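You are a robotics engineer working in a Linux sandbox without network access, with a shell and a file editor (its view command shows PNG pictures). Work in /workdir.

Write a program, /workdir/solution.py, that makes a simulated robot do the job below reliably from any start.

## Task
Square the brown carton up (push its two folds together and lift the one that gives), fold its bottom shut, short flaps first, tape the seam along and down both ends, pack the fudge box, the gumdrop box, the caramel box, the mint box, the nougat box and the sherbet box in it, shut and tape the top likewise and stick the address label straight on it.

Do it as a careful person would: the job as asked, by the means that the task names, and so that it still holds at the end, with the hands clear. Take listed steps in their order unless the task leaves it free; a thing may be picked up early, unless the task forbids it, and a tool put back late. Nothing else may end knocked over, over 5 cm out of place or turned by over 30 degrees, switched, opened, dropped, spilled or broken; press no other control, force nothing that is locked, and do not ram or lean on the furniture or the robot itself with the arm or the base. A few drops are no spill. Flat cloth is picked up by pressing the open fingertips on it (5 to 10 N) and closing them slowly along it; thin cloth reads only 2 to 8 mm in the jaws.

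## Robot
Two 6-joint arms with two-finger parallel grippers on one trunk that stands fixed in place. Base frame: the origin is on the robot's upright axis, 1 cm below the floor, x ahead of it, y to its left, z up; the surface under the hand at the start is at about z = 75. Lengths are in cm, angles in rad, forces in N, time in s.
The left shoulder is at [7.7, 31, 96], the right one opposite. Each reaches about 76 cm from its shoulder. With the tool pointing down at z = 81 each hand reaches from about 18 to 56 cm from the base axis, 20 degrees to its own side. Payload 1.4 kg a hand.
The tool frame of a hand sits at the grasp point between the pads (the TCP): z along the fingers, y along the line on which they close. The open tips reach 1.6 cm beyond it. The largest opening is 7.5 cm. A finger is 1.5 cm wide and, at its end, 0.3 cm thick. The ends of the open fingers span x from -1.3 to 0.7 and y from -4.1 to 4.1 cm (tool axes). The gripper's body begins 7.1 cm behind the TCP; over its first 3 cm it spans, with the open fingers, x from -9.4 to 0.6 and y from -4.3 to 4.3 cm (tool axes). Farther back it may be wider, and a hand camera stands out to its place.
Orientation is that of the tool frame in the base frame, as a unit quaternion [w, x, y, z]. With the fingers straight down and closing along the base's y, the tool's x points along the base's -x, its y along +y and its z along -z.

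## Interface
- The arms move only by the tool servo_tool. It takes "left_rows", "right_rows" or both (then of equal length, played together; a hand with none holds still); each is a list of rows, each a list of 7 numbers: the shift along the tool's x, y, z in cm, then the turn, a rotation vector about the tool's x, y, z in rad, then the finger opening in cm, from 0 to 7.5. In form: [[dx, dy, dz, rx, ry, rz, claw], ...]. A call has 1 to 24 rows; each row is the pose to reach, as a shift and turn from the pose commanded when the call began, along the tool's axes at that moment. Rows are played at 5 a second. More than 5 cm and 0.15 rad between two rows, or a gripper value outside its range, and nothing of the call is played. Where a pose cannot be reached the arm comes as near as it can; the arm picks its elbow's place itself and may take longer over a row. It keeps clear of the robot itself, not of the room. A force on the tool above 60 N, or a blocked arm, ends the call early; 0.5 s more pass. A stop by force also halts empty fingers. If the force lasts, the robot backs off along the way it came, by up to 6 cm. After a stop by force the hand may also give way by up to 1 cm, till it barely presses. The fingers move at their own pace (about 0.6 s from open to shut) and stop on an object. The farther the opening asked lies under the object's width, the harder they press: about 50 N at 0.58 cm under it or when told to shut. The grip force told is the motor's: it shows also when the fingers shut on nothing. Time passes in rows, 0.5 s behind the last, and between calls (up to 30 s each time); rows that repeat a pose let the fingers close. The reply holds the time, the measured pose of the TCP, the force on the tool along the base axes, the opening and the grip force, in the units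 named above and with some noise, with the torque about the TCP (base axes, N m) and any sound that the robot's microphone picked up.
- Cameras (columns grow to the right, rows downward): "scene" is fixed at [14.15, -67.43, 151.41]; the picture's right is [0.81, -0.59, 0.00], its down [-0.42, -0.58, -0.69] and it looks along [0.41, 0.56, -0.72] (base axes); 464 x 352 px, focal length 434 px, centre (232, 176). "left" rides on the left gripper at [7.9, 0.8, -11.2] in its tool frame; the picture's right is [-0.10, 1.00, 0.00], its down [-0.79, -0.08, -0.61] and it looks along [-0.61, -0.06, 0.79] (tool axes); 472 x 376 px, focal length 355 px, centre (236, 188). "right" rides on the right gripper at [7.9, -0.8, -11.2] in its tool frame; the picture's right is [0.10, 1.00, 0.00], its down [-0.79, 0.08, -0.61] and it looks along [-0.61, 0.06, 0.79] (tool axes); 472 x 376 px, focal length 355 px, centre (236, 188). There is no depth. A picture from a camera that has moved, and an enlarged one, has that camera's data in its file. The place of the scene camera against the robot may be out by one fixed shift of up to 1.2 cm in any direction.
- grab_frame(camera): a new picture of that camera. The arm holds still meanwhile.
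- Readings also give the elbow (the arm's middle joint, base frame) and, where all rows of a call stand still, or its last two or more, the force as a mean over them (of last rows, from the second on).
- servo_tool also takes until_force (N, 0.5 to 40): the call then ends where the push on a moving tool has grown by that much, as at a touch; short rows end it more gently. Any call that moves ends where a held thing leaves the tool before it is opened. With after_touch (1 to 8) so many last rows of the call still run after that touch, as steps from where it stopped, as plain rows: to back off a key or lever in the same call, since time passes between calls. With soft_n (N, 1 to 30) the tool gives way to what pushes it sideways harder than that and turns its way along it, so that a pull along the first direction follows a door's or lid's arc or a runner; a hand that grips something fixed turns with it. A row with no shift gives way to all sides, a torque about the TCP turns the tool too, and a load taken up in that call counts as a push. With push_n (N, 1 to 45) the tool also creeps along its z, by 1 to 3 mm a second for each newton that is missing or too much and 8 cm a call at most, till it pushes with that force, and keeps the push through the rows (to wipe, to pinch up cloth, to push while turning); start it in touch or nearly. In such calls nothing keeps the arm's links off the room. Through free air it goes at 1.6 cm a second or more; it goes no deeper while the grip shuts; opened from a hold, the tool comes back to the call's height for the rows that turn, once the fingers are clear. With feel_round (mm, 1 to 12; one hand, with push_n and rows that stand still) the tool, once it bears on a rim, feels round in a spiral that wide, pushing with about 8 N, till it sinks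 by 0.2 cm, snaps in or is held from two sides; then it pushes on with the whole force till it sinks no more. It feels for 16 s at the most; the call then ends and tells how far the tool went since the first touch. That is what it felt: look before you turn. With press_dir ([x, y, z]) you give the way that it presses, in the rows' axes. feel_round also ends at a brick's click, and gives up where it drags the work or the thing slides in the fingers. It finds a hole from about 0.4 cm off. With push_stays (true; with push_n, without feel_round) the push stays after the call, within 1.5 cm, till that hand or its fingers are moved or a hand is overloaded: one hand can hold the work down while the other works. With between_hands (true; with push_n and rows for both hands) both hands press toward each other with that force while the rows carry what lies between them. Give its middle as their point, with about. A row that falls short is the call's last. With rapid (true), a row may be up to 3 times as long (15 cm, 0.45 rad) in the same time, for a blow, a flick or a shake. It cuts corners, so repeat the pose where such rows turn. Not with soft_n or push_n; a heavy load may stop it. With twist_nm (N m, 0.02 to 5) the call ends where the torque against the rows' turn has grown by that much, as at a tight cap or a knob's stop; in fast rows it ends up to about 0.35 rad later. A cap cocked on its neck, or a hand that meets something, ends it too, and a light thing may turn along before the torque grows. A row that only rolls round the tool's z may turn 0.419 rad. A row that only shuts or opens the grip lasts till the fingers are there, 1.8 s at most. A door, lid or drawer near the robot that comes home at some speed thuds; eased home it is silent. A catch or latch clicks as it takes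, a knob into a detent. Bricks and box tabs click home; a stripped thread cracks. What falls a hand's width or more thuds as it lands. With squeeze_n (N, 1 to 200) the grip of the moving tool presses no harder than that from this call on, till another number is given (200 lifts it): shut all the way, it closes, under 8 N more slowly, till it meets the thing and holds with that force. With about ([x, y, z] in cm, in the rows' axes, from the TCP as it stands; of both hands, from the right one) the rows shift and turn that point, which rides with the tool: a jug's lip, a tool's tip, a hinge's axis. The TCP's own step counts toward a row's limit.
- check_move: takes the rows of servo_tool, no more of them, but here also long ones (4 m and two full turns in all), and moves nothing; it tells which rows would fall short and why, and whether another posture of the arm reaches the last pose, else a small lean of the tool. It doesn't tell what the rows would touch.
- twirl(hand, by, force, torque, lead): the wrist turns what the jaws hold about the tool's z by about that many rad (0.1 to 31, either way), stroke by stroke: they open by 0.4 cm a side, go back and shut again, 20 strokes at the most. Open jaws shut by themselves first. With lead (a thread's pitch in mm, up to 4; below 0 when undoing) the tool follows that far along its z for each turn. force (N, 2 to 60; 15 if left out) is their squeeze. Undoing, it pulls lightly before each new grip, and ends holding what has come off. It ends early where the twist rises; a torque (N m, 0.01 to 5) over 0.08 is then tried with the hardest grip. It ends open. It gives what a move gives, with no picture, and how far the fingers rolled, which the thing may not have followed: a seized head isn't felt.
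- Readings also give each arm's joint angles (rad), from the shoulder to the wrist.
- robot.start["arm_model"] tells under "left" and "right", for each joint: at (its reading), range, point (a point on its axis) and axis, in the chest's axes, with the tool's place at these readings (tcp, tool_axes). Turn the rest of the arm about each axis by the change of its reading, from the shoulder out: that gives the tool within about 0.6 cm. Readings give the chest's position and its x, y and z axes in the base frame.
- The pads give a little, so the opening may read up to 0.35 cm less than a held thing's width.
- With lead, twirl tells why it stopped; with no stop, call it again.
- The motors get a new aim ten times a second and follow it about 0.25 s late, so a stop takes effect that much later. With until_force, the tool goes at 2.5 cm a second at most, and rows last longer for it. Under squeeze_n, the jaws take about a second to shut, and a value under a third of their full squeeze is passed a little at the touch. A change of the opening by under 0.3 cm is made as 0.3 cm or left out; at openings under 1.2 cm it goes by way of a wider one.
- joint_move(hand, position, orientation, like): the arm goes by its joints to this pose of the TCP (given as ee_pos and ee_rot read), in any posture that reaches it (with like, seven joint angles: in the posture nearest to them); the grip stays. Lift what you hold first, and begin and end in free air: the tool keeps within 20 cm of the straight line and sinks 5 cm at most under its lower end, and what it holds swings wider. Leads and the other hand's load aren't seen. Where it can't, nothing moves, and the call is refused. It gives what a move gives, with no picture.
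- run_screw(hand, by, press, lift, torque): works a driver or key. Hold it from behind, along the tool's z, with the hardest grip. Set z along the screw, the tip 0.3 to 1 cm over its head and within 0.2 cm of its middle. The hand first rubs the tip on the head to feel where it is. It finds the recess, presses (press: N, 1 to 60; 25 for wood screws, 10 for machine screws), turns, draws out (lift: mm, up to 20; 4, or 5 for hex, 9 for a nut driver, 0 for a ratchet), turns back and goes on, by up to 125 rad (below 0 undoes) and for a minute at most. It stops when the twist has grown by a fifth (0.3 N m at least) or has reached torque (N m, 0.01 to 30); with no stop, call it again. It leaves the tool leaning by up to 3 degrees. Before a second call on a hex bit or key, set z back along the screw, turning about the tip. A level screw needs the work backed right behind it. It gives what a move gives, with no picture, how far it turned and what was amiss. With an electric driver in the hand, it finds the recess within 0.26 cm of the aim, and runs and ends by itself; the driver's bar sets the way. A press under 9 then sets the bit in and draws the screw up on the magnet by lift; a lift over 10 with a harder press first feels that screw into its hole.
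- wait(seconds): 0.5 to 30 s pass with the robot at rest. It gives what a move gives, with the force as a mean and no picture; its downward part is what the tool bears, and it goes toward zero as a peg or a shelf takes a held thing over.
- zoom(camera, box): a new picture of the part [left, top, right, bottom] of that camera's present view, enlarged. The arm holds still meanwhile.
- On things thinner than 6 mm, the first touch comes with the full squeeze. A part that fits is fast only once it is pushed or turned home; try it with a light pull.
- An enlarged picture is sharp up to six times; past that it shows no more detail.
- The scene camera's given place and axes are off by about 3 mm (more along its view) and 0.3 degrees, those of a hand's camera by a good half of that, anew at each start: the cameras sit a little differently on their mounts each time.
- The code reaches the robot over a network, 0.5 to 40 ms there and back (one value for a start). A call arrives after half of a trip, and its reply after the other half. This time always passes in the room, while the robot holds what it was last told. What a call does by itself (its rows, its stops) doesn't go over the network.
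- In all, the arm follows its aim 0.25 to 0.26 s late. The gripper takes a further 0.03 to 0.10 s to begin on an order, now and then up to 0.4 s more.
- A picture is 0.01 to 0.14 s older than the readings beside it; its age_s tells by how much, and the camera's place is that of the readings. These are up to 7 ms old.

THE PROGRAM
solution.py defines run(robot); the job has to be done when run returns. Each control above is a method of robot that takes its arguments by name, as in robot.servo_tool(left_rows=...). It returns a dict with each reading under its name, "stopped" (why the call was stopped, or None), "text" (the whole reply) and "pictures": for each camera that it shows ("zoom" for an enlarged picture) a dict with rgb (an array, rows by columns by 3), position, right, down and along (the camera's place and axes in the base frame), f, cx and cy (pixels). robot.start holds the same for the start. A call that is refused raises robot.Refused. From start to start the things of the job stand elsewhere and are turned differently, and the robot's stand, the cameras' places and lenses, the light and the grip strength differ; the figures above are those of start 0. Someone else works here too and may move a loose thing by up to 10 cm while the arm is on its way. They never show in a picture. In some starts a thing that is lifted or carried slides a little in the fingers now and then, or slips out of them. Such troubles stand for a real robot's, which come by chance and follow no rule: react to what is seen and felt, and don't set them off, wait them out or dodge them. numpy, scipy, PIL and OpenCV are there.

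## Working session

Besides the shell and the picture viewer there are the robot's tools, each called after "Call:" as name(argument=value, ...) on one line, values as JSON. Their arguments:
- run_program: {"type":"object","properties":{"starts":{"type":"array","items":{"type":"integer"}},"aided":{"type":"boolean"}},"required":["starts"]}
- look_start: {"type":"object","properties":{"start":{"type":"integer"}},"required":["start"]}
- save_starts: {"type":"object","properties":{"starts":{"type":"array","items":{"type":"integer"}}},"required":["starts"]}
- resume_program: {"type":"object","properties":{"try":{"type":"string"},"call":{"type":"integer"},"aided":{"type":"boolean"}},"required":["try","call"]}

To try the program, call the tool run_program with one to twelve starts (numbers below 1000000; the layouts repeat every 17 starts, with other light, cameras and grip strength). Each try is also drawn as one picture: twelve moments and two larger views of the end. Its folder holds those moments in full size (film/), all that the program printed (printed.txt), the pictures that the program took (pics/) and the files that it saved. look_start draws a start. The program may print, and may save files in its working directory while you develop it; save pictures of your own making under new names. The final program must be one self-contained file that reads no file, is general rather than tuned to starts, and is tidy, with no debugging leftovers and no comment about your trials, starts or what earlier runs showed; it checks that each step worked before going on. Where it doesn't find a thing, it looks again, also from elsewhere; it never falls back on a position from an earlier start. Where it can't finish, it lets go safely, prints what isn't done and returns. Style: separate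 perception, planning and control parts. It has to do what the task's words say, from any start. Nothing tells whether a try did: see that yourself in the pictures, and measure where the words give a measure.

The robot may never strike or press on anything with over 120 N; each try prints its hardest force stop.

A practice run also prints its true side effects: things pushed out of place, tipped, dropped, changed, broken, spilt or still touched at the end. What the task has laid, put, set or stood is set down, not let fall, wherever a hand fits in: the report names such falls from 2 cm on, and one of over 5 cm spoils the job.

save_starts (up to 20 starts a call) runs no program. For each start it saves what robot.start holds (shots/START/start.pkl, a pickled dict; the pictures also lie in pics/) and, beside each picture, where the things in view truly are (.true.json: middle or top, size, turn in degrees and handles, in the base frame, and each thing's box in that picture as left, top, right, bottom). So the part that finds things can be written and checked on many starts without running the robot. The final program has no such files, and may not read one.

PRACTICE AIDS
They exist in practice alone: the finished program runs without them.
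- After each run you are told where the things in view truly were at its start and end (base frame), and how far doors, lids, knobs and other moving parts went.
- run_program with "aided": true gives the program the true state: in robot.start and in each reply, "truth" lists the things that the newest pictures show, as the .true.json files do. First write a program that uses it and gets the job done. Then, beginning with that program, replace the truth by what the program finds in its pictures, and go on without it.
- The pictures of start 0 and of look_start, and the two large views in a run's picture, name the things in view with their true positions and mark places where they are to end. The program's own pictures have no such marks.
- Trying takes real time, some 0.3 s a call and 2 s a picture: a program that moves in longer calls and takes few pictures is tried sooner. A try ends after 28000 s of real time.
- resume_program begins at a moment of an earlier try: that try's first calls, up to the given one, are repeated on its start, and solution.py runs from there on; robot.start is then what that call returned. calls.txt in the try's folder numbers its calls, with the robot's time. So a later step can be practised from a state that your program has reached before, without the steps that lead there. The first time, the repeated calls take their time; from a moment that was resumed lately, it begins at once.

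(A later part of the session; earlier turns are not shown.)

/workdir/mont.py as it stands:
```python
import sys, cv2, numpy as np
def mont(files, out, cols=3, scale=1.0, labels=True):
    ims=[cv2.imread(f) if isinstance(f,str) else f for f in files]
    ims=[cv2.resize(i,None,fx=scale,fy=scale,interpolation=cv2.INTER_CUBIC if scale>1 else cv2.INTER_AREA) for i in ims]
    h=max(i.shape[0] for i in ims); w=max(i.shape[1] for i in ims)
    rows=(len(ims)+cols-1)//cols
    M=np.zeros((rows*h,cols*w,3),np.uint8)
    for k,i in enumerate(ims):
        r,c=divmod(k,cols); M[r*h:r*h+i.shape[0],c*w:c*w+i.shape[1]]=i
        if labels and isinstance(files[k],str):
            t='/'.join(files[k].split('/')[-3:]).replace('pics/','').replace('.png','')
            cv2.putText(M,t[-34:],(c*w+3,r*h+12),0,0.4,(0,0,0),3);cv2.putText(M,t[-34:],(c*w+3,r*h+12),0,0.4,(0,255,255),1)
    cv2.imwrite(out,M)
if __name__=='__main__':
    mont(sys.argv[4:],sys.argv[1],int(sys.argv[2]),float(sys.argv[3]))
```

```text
truly, at the start (base frame, cm): fudge box middle [37.3, 8.0, 76.7], turned 7.0 degrees; brown carton inside top [45.6, -10.2, 83.8], turned -115.0 degrees; gumdrop box middle [36.5, 21.6, 76.4], turned 91.0 degrees; caramel box middle [63.6, 17.1, 76.6], turned -15.0 degrees; mint box middle [58.9, 7.8, 76.1], turned 107.0 degrees; nougat box middle [70.7, -17.5, 76.4], turned -102.0 degrees; sherbet box middle [52.7, 21.5, 76.5], turned -107.0 degrees; address label middle [70.2, -50.8, 82.5], turned -69.0 degrees; brown carton back bottom flap middle [33.9, -23.5, 76.1], turned to 0.0 degrees (shut 90.0, open 0.0); brown carton right bottom flap middle [32.8, -26.9, 75.4], turned to -0.0 degrees (shut 90.0, open 0.0); brown carton front bottom flap middle [41.2, -8.1, 75.1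], turned to 0.0 degrees (shut 90.0, open 0.0); brown carton back wall middle [42.4, -27.5, 76.1], turned to 178.0 degrees (shut 90.0, open 0.0); brown carton left bottom flap middle [43.0, -5.1, 75.8], turned to 0.0 degrees (shut 90.0, open 0.0); brown carton right wall middle [40.9, -30.7, 75.4], turned to 2.0 degrees (shut 90.0, open 0.0); brown carton left wall middle [51.1, -9.0, 75.8], turned to 2.0 degrees (shut 90.0, open 0.0); brown carton back top flap middle [50.9, -31.5, 76.1], turned to 0.0 degrees (shut 90.0, open 0.0)
truly, at the end (base frame, cm): brown carton middle [52.6, -0.5, 80.2], turned -35.0 degrees; address label middle [44.4, -10.2, 85.5], turned 55.0 degrees
truly, parts that move: brown carton back bottom flap turns from 90 (shut) to 0 (open) degrees: 0 at the start, -20.2 to 90.6 on the way, 90 at the end; brown carton right bottom flap turns from 90 (shut) to 0 (open) degrees: -0 at the start, -0.2 to 161.2 on the way, 89.7 at the end; brown carton front bottom flap turns from 90 (shut) to 0 (open) degrees: 0 at the start, -20.9 to 90.4 on the way, 90 at the end; brown carton back wall turns from 90 (shut) to 0 (open) degrees: 178 at the start, 45 to 178 on the way, 91.6 at the end; brown carton left bottom flap turns from 90 (shut) to 0 (open) degrees: 0 at the start, -1.2 to 161.4 on the way, 89.7 at the end; brown carton right wall turns from 90 (shut) to 0 (open) degrees: 2 at the start, 2 to 135 on the way, 88.4 at the end; brown carton left wall turns from 90 (shut) to 0 (open) degrees: 2 at the start, 2 to 132.6 on the way, 88.4 at the end; brown carton back top flap turns from 90 (shut) to 0 (open) degrees: 0 at the start, -0.1 to 90.3 on the way, 90.2 at the end
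317 Trying again: a move was cut short (stopped in row 5 (left hand): the held thing left the tool; the commanded pose is now the measured one)
END  T(47.6,-7.6,-36) t0 c88 bt90 ft90 lt90 rt90 label [-1.4 -4.   5.3] 0.3 [85.4, 85.5] gun (array([ 0.9, -0.2,  0. ]), 1.0)

start 148: the program ran to its end; ended at 2214 s after 1305 calls; force stops 0; side effects: none; picture: runs/113_start148/film.png
truly, at the start (base frame, cm): fudge box middle [34.0, 10.4, 75.9], turned 105.0 degrees; brown carton inside top [29.7, -14.2, 83.1], turned -96.0 degrees; gumdrop box middle [49.0, 21.6, 75.6], turned -122.0 degrees; caramel box middle [59.3, -8.4, 75.8], turned -159.0 degrees; mint box middle [60.1, 9.9, 75.3], turned -52.0 degrees; nougat box middle [27.5, 20.9, 75.6], turned 156.0 degrees; sherbet box middle [51.2, 4.9, 75.7], turned 179.0 degrees; address label middle [48.0, -51.9, 81.7], turned -96.0 degrees; brown carton back wall middle [32.2, -31.5, 75.4], turned to 178.0 degrees (shut 90.0, open 0.0); brown carton left wall middle [34.5, -11.2, 75.1], turned to 2.0 degrees (shut 90.0, open 0.0); brown carton back bottom flap middle [22.9, -30.5, 75.4], turned to 0.0 degrees (shut 90.0, open 0.0); brown carton front bottom flap middle [24.8, -13.6, 74.4], turned to 0.0 degrees (shut 90.0, open 0.0); brown carton left bottom flap middle [25.6, -10.2, 75.1], turned to 0.0 degrees (shut 90.0, open 0.0); brown carton right wall middle [31.8, -35.0, 74.7], turned to 2.0 degrees (shut 90.0, open 0.0); brown carton back top flap middle [41.5, -32.6, 75.4], turned to 0.0 degrees (shut 90.0, open 0.0); brown carton front top flap middle [43.5, -15.7, 74.4], turned to 0.0 degrees (shut 90.0, open 0.0)
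truly, at the end (base frame, cm): brown carton middle [47.7, 0.0, 79.4], turned -36.0 degrees; address label middle [40.2, -10.5, 84.7], turned 54.0 degrees
truly, parts that move: brown carton back wall turns from 90 (shut) to 0 (open) degrees: 178 at the start, 45 to 178 on the way, 91.2 at the end; brown carton left wall turns from 90 (shut) to 0 (open) degrees: 2 at the start, 2 to 109 on the way, 88.8 at the end; brown carton back bottom flap turns from 90 (shut) to 0 (open) degrees: 0 at the start, -22.6 to 90.5 on the way, 90 at the end; brown carton front bottom flap turns from 90 (shut) to 0 (open) degrees: 0 at the start, -20.5 to 90.4 on the way, 90 at the end; brown carton left bottom flap turns from 90 (shut) to 0 (open) degrees: 0 at the start, 0 to 158.4 on the way, 89.7 at the end; brown carton right wall turns from 90 (shut) to 0 (open) degrees: 2 at the start, 2 to 135 on the way, 88.8 at the end; brown carton back top flap turns from 90 (shut) to 0 (open) degrees: 0 at the start, 0 to 90.3 on the way, 90.2 at the end; brown carton front top flap turns from 90 (shut) to 0 (open) degrees: 0 at the start, -15.7 to 90.3 on the way, 90.2 at the end
300 Trying again: something lies where the caramel box is to go
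618 Trying again: the tape gun has slid in the fingers
652 Trying again: the tape gun has slid in the fingers
END  T(43.8,-7.2,-36) t0 c89 bt90 ft90 lt91 rt90 label [-0.1 -4.2  5.3] -0.0 [84.7, 84.7] gun (array([0. , 0.3, 0. ]), 1.0)

start 149: the program ran to its end; ended at 2030 s after 1186 calls; force stops 0; side effects: none; picture: runs/113_start149/film.png
truly, at the start (base frame, cm): brown carton middle [40.6, -4.5, 73.3], turned -95.0 degrees; fudge box middle [58.2, 24.9, 74.7], turned 73.0 degrees; brown carton inside top [36.2, -4.1, 81.9], turned -95.0 degrees; gumdrop box middle [30.4, 27.7, 74.4], turned 48.0 degrees; caramel box middle [35.7, 16.3, 74.6], turned -63.0 degrees; mint box middle [46.1, 28.1, 74.2], turned 93.0 degrees; nougat box middle [65.1, 12.2, 74.4], turned 136.0 degrees; sherbet box middle [58.8, -7.6, 74.5], turned -169.0 degrees; address label middle [55.5, -41.4, 80.6], turned -95.0 degrees; brown carton front bottom flap middle [31.3, -3.7, 73.3], turned to 0.0 degrees (shut 90.0, open 0.0); brown carton left bottom flap middle [32.0, -0.2, 74.0], turned to 0.0 degrees (shut 90.0, open 0.0); brown carton back bottom flap middle [29.8, -20.6, 74.2], turned to 0.0 degrees (shut 90.0, open 0.0); brown carton left wall middle [40.9, -1.0, 74.0], turned to 2.0 degrees (shut 90.0, open 0.0); brown carton back wall middle [39.2, -21.4, 74.2], turned to 178.0 degrees (shut 90.0, open 0.0); brown carton left top flap middle [49.9, -1.7, 74.0], turned to 0.0 degrees (shut 90.0, open 0.0); brown carton front top flap middle [50.0, -5.3, 73.3], turned to 0.0 degrees (shut 90.0, open 0.0)
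truly, at the end (base frame, cm): brown carton middle [54.6, -0.4, 78.3], turned -33.0 degrees; address label middle [47.8, -11.0, 83.6], turned 59.0 degrees
truly, parts that move: brown carton front bottom flap turns from 90 (shut) to 0 (open) degrees: 0 at the start, -18.8 to 90.4 on the way, 90 at the end; brown carton left bottom flap turns from 90 (shut) to 0 (open) degrees: 0 at the start, -0.6 to 159.6 on the way, 89.7 at the end; brown carton back bottom flap turns from 90 (shut) to 0 (open) degrees: 0 at the start, -24 to 90.4 on the way, 90 at the end; brown carton left wall turns from 90 (shut) to 0 (open) degrees: 2 at the start, 2 to 133.7 on the way, 88.4 at the end; brown carton back wall turns from 90 (shut) to 0 (open) degrees: 178 at the start, 45 to 178 on the way, 91.6 at the end; brown carton left top flap turns from 90 (shut) to 0 (open) degrees: 0 at the start, -34.2 to 144.9 on the way, 90 at the end; brown carton front top flap turns from 90 (shut) to 0 (open) degrees: 0 at the start, -23.9 to 90.3 on the way, 90.2 at the end; brown carton back top flap turns from 90 (shut) to 0 (open) degrees: 0 at the start, -16.7 to 90.3 on the way, 90.2 at the end
END  T(50.3,-7.4,-34) t0 c88 bt90 ft90 lt90 label [-0.  -3.9  5.3] 2.5 [83.5, 83.6] gun (array([0.3, 0. , 0. ]), 0.0)
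```

```bash
cd /workdir && ls && wc -l src/*.py && cat dev.json && ls runs | tail -30
```

```text
S.py
__pycache__
build
dev.json
dm
dry.py
dry2.py
dryr.py
dv.py
ed.py
exp
fake.py
lg
lk.py
mk
mont.py
pics
runs
shots
show
solution.py
src
start0
tmp
   163 src/a_geometry.py
   145 src/b_arm.py
   258 src/c_things.py
   234 src/d_vision.py
   100 src/d_w_calib.py
   231 src/e_find.py
   174 src/f_planning.py
   513 src/g_plans.py
   200 src/h_control.py
   246 src/i_eyes.py
   941 src/j_job.py
   166 src/z_dev.py
  3371 total
{}
108_start130
108_start131
108_start132
108_start133
108_start134
109_start128
110_start128
111_start106
112_start120
112_start124
112_start126
112_start128
112_start130
112_start133
112_start136
112_start138
112_start139
112_start140
113_start120
113_start124
113_start130
113_start133
113_start140
113_start142
113_start143
113_start144
113_start145
113_start146
113_start148
113_start149
```

```bash
cd /workdir && sed -n '/^#18/,$p' runs/113_start140/log.txt | grep -v "let_go\|draw_back\|sync" | cut -c1-220 | head -90
```

```text
#18 fold the long  @1133 5s
   1141 . take_gun:14 | r tip 27.2 -52.4 5.5 lag 0.1 0.2 0.0 F -1 0 2 g7.5/0
   1143 . take_gun:17 | r tip 27.3 -52.3 0.5 lag 0.1 0.3 -0.1 F 1 -1 2 g7.5/0
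   1145 . take_gun:21 | r tip 27.3 -52.2 10.4 lag 0.8 0.9 1.9 F -1 1 -5 g2.2/57
   1148 gun slide 0.8
   1149 start gun centre [ 0.8  0.2 -0.8] handle [6.8 0.2 0.3] roller [18.2 -0.1 -5.8]  T(44.0,-6.6,-40) t0 c89 bt52 ft53 rt88
   1151 . hold_down:5 | l tip -5.9 -0.1 16.8 lag -0.1 0.1 0.2 F -2 -0 -0 g7.5/0
   1152 . hold_down:8 | l tip -6.2 -0.0 10.2 lag -6.2 0.5 -5.7 F -1 0 17 g7.4/0
      1153 [15.7 -5.7 98. ] [15.5 -0.1 -5.8]
      1154 [14.7 -5.7 98. ] [14.2 -0.  -5.9]
      1155 [13.7 -5.7 98.  -5.5] [13.  -0.1 -5.9]
      1156 [13.7 -0.5 98.  -5.5 -1. ] [13.   0.1 -0.5]
      1157 [13.7  1.2 98.  -2.5 -1. ] [12.3 -0.1  1.7]
      1158 [13.7  1.6 98.  -3.  -1. ] [ 9.8 -0.6  2.3]
      1159 [ 9.8  1.2 98.  -0.7 12.5] [ 8.3 -0.4  1.4]
      1160 [ 5.9  1.2 98.  -1.3 12.5] [5.8 0.4 1.4]
      1161 [ 2.   1.2 98.  -1.3 12.5] [2.2 0.5 1.4]
   1162 . lift_off:4 | l tip -5.8 -0.1 10.9 lag -0.4 0.1 -0.7 F -0 -0 1 g7.5/0
   1164 half gun centre [ 0.2  0.2 -0.9] handle [6.3 0.2 0.2] roller [2.1 0.5 1.4]  T(44.0,-6.7,-40) t0 c89 bt53 ft90 lt91
   1167 . hold_down:5 | l tip -7.8 6.9 14.0 lag -0.2 -0.1 -0.0 F 2 0 1 g0.0/38
   1168 . hold_down:8 | l tip -8.5 7.1 9.9 lag -2.2 2.2 -7.8 F -0 2 20 g0.0/39
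      1169 [-1.5  1.2 85.  -1.  12.5] [-1.3  0.1  1.4]
      1170 [-4.9  1.2 72.  -1.  11.5] [-4.9  0.1  1.4]
      1171 [-8.4  1.2 59.  -1.  10.5] [-8.2  0.1  1.2]
      1172 [-11.8   1.2  46.   -1.    9.5] [-11.9   0.1   1.1]
      1173 [-14.2   1.2  46. ] [-14.   -0.3   0.9]
      1174 [-14.2  -1.9  46. ] [-14.1  -0.   -2. ]
      1175 [-13.7  -1.9  46.    5.5   0.5] [-13.5  -0.5  -2.2]
      1176 [-13.7  -4.9  47.    5.5   1. ] [-13.5  -0.2  -5.5]
      1177 [-13.7  -5.9  55.    5.5   0.5] [-13.    0.   -5.5]
      1178 [-16.7  -5.9  55. ] [-16.5   0.2  -6.2]
      1179 [-17.7   7.   70. ] [-17.6   0.3   6.8]
   1180 . lift_off:4 | l tip -8.0 7.0 11.3 lag -0.1 0.1 -1.3 F 0 2 2 g0.0/39
   1182 end gun centre [ 0.6 -0.1 -1. ] handle [ 6.7 -0.1 -0.1] roller [-17.6   0.3   6.8]  T(45.0,-6.8,-36) t0 c89 bt53 ft53 lt91
   1186 . lay_gun:3 | r tip 27.9 -51.8 1.0 lag -0.7 -0.3 -0.5 F -2 1 0 g2.2/57
   1188 . lay_gun:6 | r tip 27.1 -52.0 9.4 lag 0.1 -0.2 0.1 F -3 2 -1 g6.0/0
FAILED tape the top 1205 Trouble('the carton is not as it should be') look_at_carton:2172 < g:3256 < g:3268 < <lambda>:2313 < until:2305
   1206 end T(52.7,-28.2,-146) t0 c89 bt53 ft53 lt91 rt88
```

```bash
cd /workdir && ./show lay_strip tape_first_half tape_second_half hold_down
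```

```text
# j_job.py
    def lay_strip(self, spot, most_slide):
        hands, self.trim = self.hands, np.zeros(3)
        self.set_on_spot(spot)
        hands.travel('left', ASIDE['left'], self.room())
        with self.carrying_gun(True, self.gun_rest):
            hands.travel('right', self.roller_aim(self.place.carton.end + 6, -TAB, FIRST_DIP), self.room(), step=3)
            if self.eyes.gun_slide(self.grasp) > most_slide:
                raise Trouble('the tape gun has slid in the fingers')
            self.tape_first_half()
            self.tape_second_half()
            hands.travel('left', ASIDE['left'], self.room())
# j_job.py
    def tape_first_half(self):
        hands, carton, radius = self.hands, self.place.carton, Gun.ROLLER_RADIUS
        wall = carton.end + radius
        hold = plan_seam_hold(hands.arm['left'], carton, self.gun_room([(wall, radius, FIRST_DIP), (2, radius, FIRST_DIP)]))
        self.hold_down('left', hold, 16, OPEN, 7)
        self.place.carton = carton = replace(carton, N=90, F=90)
        self.roll((wall + 2, -TAB, FIRST_DIP))
        self.trim[2] = -0.7 * np.clip(self.roller()[2] + TAB, -1.5, 1.5)
        self.roll((wall + 1, -TAB, FIRST_DIP))
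        self.roll((wall, -TAB, FIRST_DIP), (wall, -TAB, FIRST_DIP, -5.5))
        self.roll((wall, 1 - TAB, FIRST_DIP, -5.5, -1), (wall, -0.5, FIRST_DIP, -5.5, -1))
        edge = self.roller()[0] - radius
        self.roll((wall, -0.5, FIRST_DIP, -2.5, -1), (wall, radius, FIRST_DIP, -2.5, -1))
        for up, push in ((0.3, -3), (0.6, -3.3), (1, -3.6), (1.6, -4)):
            if self.roller()[0] > edge + 0.1:
                self.roll((wall, radius + up, FIRST_DIP, push, -1))
        if self.roller()[0] > edge + 0.3:
            raise Trouble('the roller does not get over the edge')
        along = min(self.roller()[0], edge - 0.4)
        self.roll((along, radius, FIRST_DIP, -0.7, self.PRESS))
        for along in np.linspace(along, 2, 3)[1:]:
            self.roll((along, radius, FIRST_DIP, -1.3, self.PRESS))
        self.lift_off('left', 4)
# j_job.py
    def tape_second_half(self):
        hands, carton, radius = self.hands, self.place.carton, Gun.ROLLER_RADIUS
        wall = carton.end + radius
        stations = [(along, radius, dip) for along, dip in np.linspace((2, FIRST_DIP), (0.6 - carton.end, LAST_DIP), 5)]
        room = self.gun_room(stations + [(-wall, -TAB, LAST_DIP)]).plus(carton.blocks())
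        hold = plan_hold(hands.arm['left'], carton.point(-8, 6.8, carton.top), room, 18, 4, least=-0.4)
        self.hold_down('left', hold, 18, 0, 4)
        for station, press in zip(stations[1:], np.linspace(self.PRESS, 9.5, 4)):
            self.roll((*station, -1, press))
        along, _, top = self.roller() - radius * UP
        self.roll((along, radius, LAST_DIP), (-wall - 0.5, radius, LAST_DIP))
        self.roll((-wall - 0.5, top - 1.7, LAST_DIP))
        self.roll((-wall, top - 1.7, LAST_DIP, 5.5, 0.5))
        self.roll((-wall, top + 1 - TAB, LAST_DIP + 1, 5.5, 1))
        self.roll((-wall, top - TAB, 55, 5.5, 0.5))
        self.roll((-wall, top - TAB, 55), (-wall - 3, top - TAB, 55))
        self.roll((-wall - 4, 7, 70))
        self.lift_off('left', 4)
# j_job.py
    def hold_down(self, hand, tool, force, gap, height):
        """Come down from the height, and keep pressing at this pose."""
        hands = self.hands
        hands.grip(**{hand: gap})
        hands.travel(hand, shift(z=height) @ tool, self.room())
        hands.move(**{hand: shift(z=height - 0.5) @ tool})
        tool = pose(place_of(tool - hands.tool(hand)) * [1, 1, 0]) @ tool
        hands.holding_down[hand] = True
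        hands.move(**{hand: [hands.pressing(hand, shift(z=part * height) @ tool, -share * force * UP)
                             for part, share in ((0.5, 0), (0, 0.4), (0, 1))]}, step=1)
```

```bash
cd /workdir && sed -n '1180,1206p' runs/113_start140/calls.txt | cut -c1-260; ls runs/113_start140 | grep -v "^look\|^mark" ; ls runs/113_start140 | grep "^look" | tail -4; tail -12 runs/113_start140/log.txt | cut -c1-250; ./show tape tape_seam close_with_tape look_at_tape lay_gun put_gun 2>/dev/null
```

```text
1180 1924.5 s servo_tool
1181 1925.7 s servo_tool
1182 1925.8 s zoom
1183 1929.5 s servo_tool
1184 1934.5 s servo_tool
1185 1939.5 s servo_tool
1186 1942.6 s servo_tool
1187 1943.5 s servo_tool
1188 1944.8 s servo_tool
1189 1948.4 s servo_tool
1190 1949.7 s servo_tool
1191 1949.7 s grab_frame
1192 1953.7 s servo_tool
1193 1954.7 s servo_tool
1194 1954.7 s grab_frame
1195 1954.7 s zoom
1196 1959.6 s servo_tool
1197 1959.6 s grab_frame
1198 1962.6 s servo_tool
1199 1962.6 s grab_frame
1200 1962.6 s zoom
1201 1967.4 s servo_tool
1202 1967.4 s grab_frame
1203 1970.8 s servo_tool
1204 1970.8 s grab_frame
1205 1970.8 s zoom
1206 1974.5 s zoom
calls.txt
dbg0599.png
dbg0613.png
dbg0631.png
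dbg1149.png
dbg1164.png
dbg1182.png
dbg1206.png
fail.pkl
film
film.png
log.txt
pics
plays.pkl
printed.txt
solution.py
look1115.pkl
look1133.pkl
look1139.pkl
look1205.pkl
      1175 [-13.7  -1.9  46.    5.5   0.5] [-13.5  -0.5  -2.2]
      1176 [-13.7  -4.9  47.    5.5   1. ] [-13.5  -0.2  -5.5]
      1177 [-13.7  -5.9  55.    5.5   0.5] [-13.    0.   -5.5]
      1178 [-16.7  -5.9  55. ] [-16.5   0.2  -6.2]
      1179 [-17.7   7.   70. ] [-17.6   0.3   6.8]
   1180 . lift_off:4 | l tip -8.0 7.0 11.3 lag -0.1 0.1 -1.3 F 0 2 2 g0.0/39
   1181 . draw_back:4 | l tip -8.4 7.8 15.0 lag 0.0 0.1 0.1 F 5 3 -1 g0.0/39
   1182 end gun centre [ 0.6 -0.1 -1. ] handle [ 6.7 -0.1 -0.1] roller [-17.6   0.3   6.8]  T(45.0,-6.8,-36) t0 c89 bt53 ft53 lt91
   1186 . lay_gun:3 | r tip 27.9 -51.8 1.0 lag -0.7 -0.3 -0.5 F -2 1 0 g2.2/57
   1188 . lay_gun:6 | r tip 27.1 -52.0 9.4 lag 0.1 -0.2 0.1 F -3 2 -1 g6.0/0
FAILED tape the top 1205 Trouble('the carton is not as it should be') look_at_carton:2172 < g:3256 < g:3268 < <lambda>:2313 < until:2305
   1206 end T(52.7,-28.2,-146) t0 c89 bt53 ft53 lt91 rt88
# j_job.py
    def tape(self):
        spot, slides = self.top_spot if self.place.carton.contents else self.spot, iter((1.1, 1.3, 2, np.inf))
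        self.shape(lambda carton: min(carton.N, carton.F) > 70 and self.eyes.look_at_tape(),
                   lambda: self.lay_strip(spot, next(slides)), 4, N=14, F=14)
        self.place.carton = replace(self.place.carton, N=90, F=90)
        self.put_gun(self.gun_rest)
# i_eyes.py
    def look_at_tape(self):
        """Whether tape shows wherever the seam's line can be seen. As glare can hide it, a gap is looked at from more sides."""
        carton = self.place.carton
        views = [self.close_up(carton.point(0, 0, carton.top - 3), 36)]
        for rise in (0.7, 1.2, 0.5):
            for hand in HANDS:
                end = SIDE[hand]
                views += self.glance(hand, carton.point(8 * end, 0, carton.top), (25, 42), views[1:], 15, carton.way(end, 0, rise))
            depths = tape_depths(carton, views)
            print('   tape', np.round(depths * 100))
            if not (depths < 0.08).any():
                return True
        return False
# j_job.py
    def lay_gun(self, gun):
        hands = self.hands
        hands.travel('right', self.bearing_gun(shift(z=10) @ gun.own_frame), self.room(), step=3)
        hands.move(right=[self.bearing_gun(shift(z=1) @ gun.own_frame), gun.own_frame @ self.grasp], step=1)
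        hands.grip(right=6)
        hands.load['right'], self.place.gun = None, gun
        hands.move(right=shift(z=9) @ gun.own_frame @ self.grasp)
# j_job.py
    def put_gun(self, goal):
        """Lay the gun at the goal, unless that is where it was last laid."""
        def attempt():
            with self.carrying_gun(False, goal):
                pass

        self.until(lambda: self.place.gun is goal, attempt)
```

```bash
cd /workdir && export PYTHONPATH=$PYTHONPATH:.:tmp OMP_NUM_THREADS=1 OPENBLAS_NUM_THREADS=1; ls runs/113_start140/pics | tail -14; rm -f tmp/m.png; python3 mont.py tmp/m.png 4 0.8 runs/113_start140/dbg1182.png $(ls runs/113_start140/pics/*.png | tail -11)
```

```text
953_left.json
953_left.png
987_left.json
987_left.png
988_zoom.json
988_zoom.png
991_left.json
991_left.png
993_left.json
993_left.png
994_zoom.json
994_zoom.png
996_left.json
996_left.png
```

View /workdir/tmp/m.png

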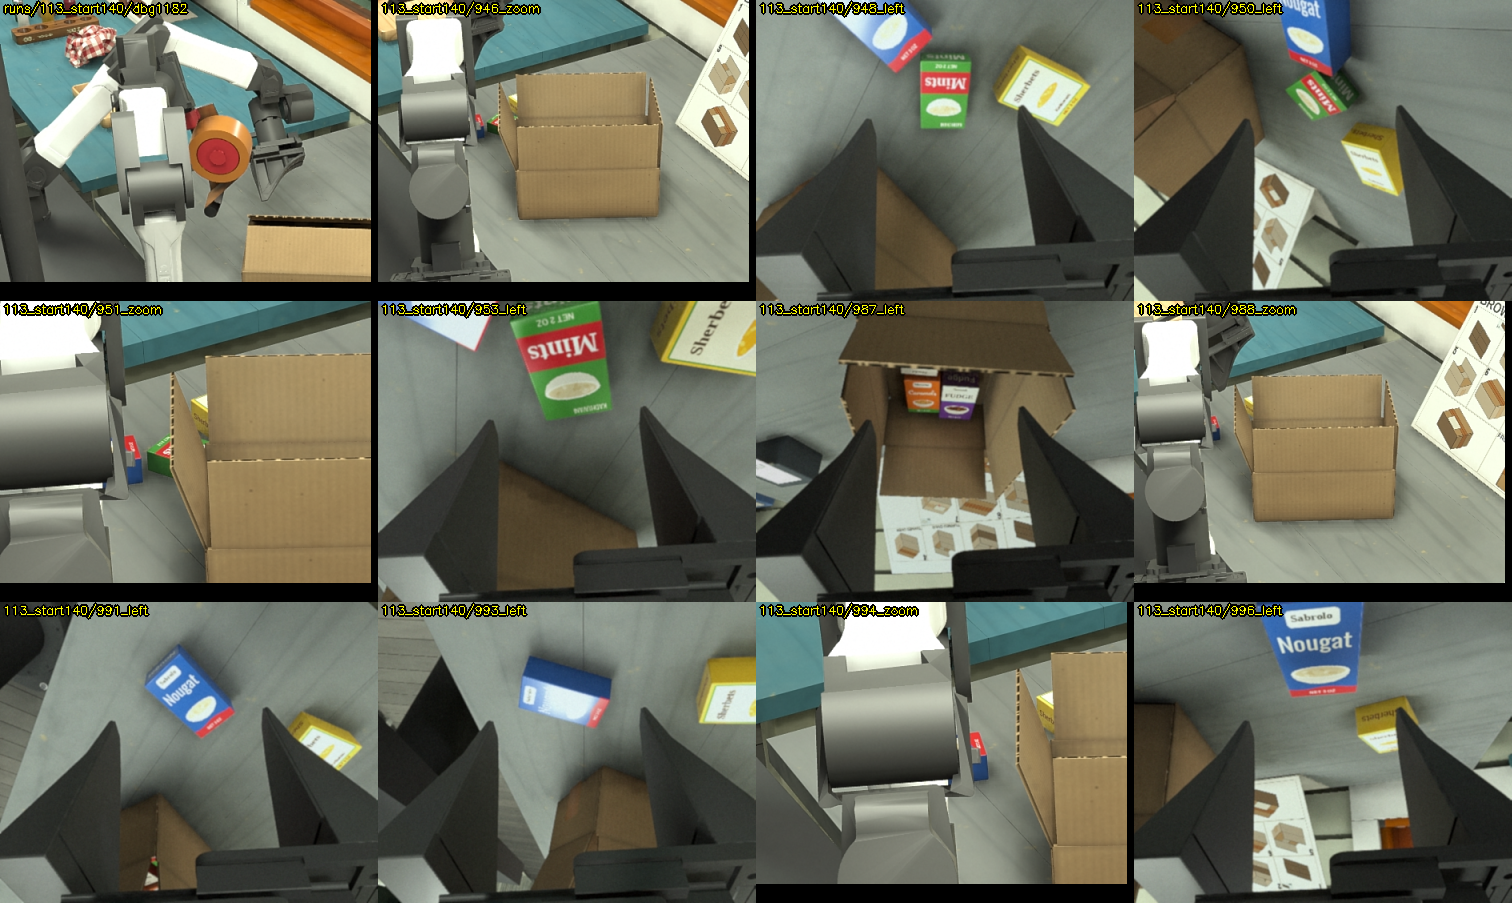

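```bash
cd /workdir && export PYTHONPATH=$PYTHONPATH:.:tmp; d=runs/113_start140; rm -f tmp/m.png; python3 mont.py tmp/m.png 3 1.0 $d/dbg1164.png $d/dbg1182.png $d/pics/1191_*.png $d/pics/1194_*.png $d/pics/1195_*.png $d/dbg1206.png; grep -n "heard" $d/log.txt | tail; ./show roll
```

```text
199:   [625] heard: rip, snap
# j_job.py
    def roll(self, *stations):
        """Lead the roller through the stations, then learn how far it has strayed from the seam."""
        self.hands.move(right=[self.roller_aim(*station) for station in stations], step=1, turn=0.08)
        self.trim[1] -= 0.5 * np.clip(self.roller()[1], -0.6, 0.6)[ WARN:0@0.014] global loadsave.cpp:275 findDecoder imread_('runs/113_start140/pics/1191_*.png'): can't open/read file: check file path/integrity
[ WARN:0@0.014] global loadsave.cpp:275 findDecoder imread_('runs/113_start140/pics/1194_*.png'): can't open/read file: check file path/integrity
Traceback (most recent call last):
  File "/workdir/mont.py", line 15, in <module>
    mont(sys.argv[4:],sys.argv[1],int(sys.argv[2]),float(sys.argv[3]))
    ~~~~^^^^^^^^^^^^^^^^^^^^^^^^^^^^^^^^^^^^^^^^^^^^^^^^^^^^^^^^^^^^^^
  File "/workdir/mont.py", line 4, in mont
    ims=[cv2.resize(i,None,fx=scale,fy=scale,interpolation=cv2.INTER_CUBIC if scale>1 else cv2.INTER_AREA) for i in ims]
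         ~~~~~~~~~~^^^^^^^^^^^^^^^^^^^^^^^^^^^^^^^^^^^^^^^^^^^^^^^^^^^^^^^^^^^^^^^^^^^^^^^^^^^^^^^^^^^^^^^
cv2.error: OpenCV(4.12.0) /io/opencv/modules/imgproc/src/resize.cpp:4208: error: (-215:Assertion failed) !ssize.empty() in function 'resize'
```

View /workdir/tmp/m.png

```text
The path /workdir/tmp/m.png does not exist. Please provide a valid path.
```

```bash
cd /workdir && export PYTHONPATH=$PYTHONPATH:.:tmp; d=runs/113_start140; ls $d/pics | sort -n | tail -24 | tr '\n' ' '; cat src/z_dev.py | grep -n "heard" ; cat tmp/sh.py | head -20; ls $d/film
```

```text
1228_zoom.json 1228_zoom.png 1246_zoom.json 1246_zoom.png 1256_left.json 1256_left.png 1259_right.json 1259_right.png 1260_zoom.json 1260_zoom.png 1262_left.json 1262_left.png 1264_right.json 1264_right.png 1265_zoom.json 1265_zoom.png 1267_left.json 1267_left.png 1269_right.json 1269_right.png 1270_zoom.json 1270_zoom.png 1271_zoom.json 1271_zoom.png """all shots of saved looks, hidden parts tinted: sh.py look.pkl.."""
from S import *
import sys
rows=[]
for f in sys.argv[1:]:
    d=restore(f); T=[]
    for sh in d['shots']:
        v=d['cal'].view(sh); im=np.clip(np.exp(v.level)-4,0,255).astype(np.uint8)[...,::-1].copy()
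        im[v.hidden]=(im[v.hidden]*0.6+[80,0,0]).astype(np.uint8)
        im=cv2.resize(im,(260,200)); cv2.putText(im,sh.camera,(3,15),0,.5,(0,255,0)); T.append(im)
    rows+=T[:4]
rows+=[rows[0]*0]*(-len(rows)%4)
cv2.imwrite('tmp/m.png',np.vstack([np.hstack(rows[i:i+4]) for i in range(0,len(rows),4)]))
00_0s.png
01_50s.png
02_102s.png
03_201s.png
04_311s.png
05_489s.png
06_675s.png
07_885s.png
08_1094s.png
09_1349s.png
10_1661s.png
11_1975s.png
```

```bash
cd /workdir && export PYTHONPATH=$PYTHONPATH:.:tmp; d=runs/113_start140; rm -f tmp/m.png; python3 mont.py tmp/m.png 3 1.0 $d/dbg1164.png $d/dbg1182.png $d/pics/1256_left.png $d/pics/1259_right.png $d/pics/1260_zoom.png $d/dbg1206.png
```

```text
(no output)
```

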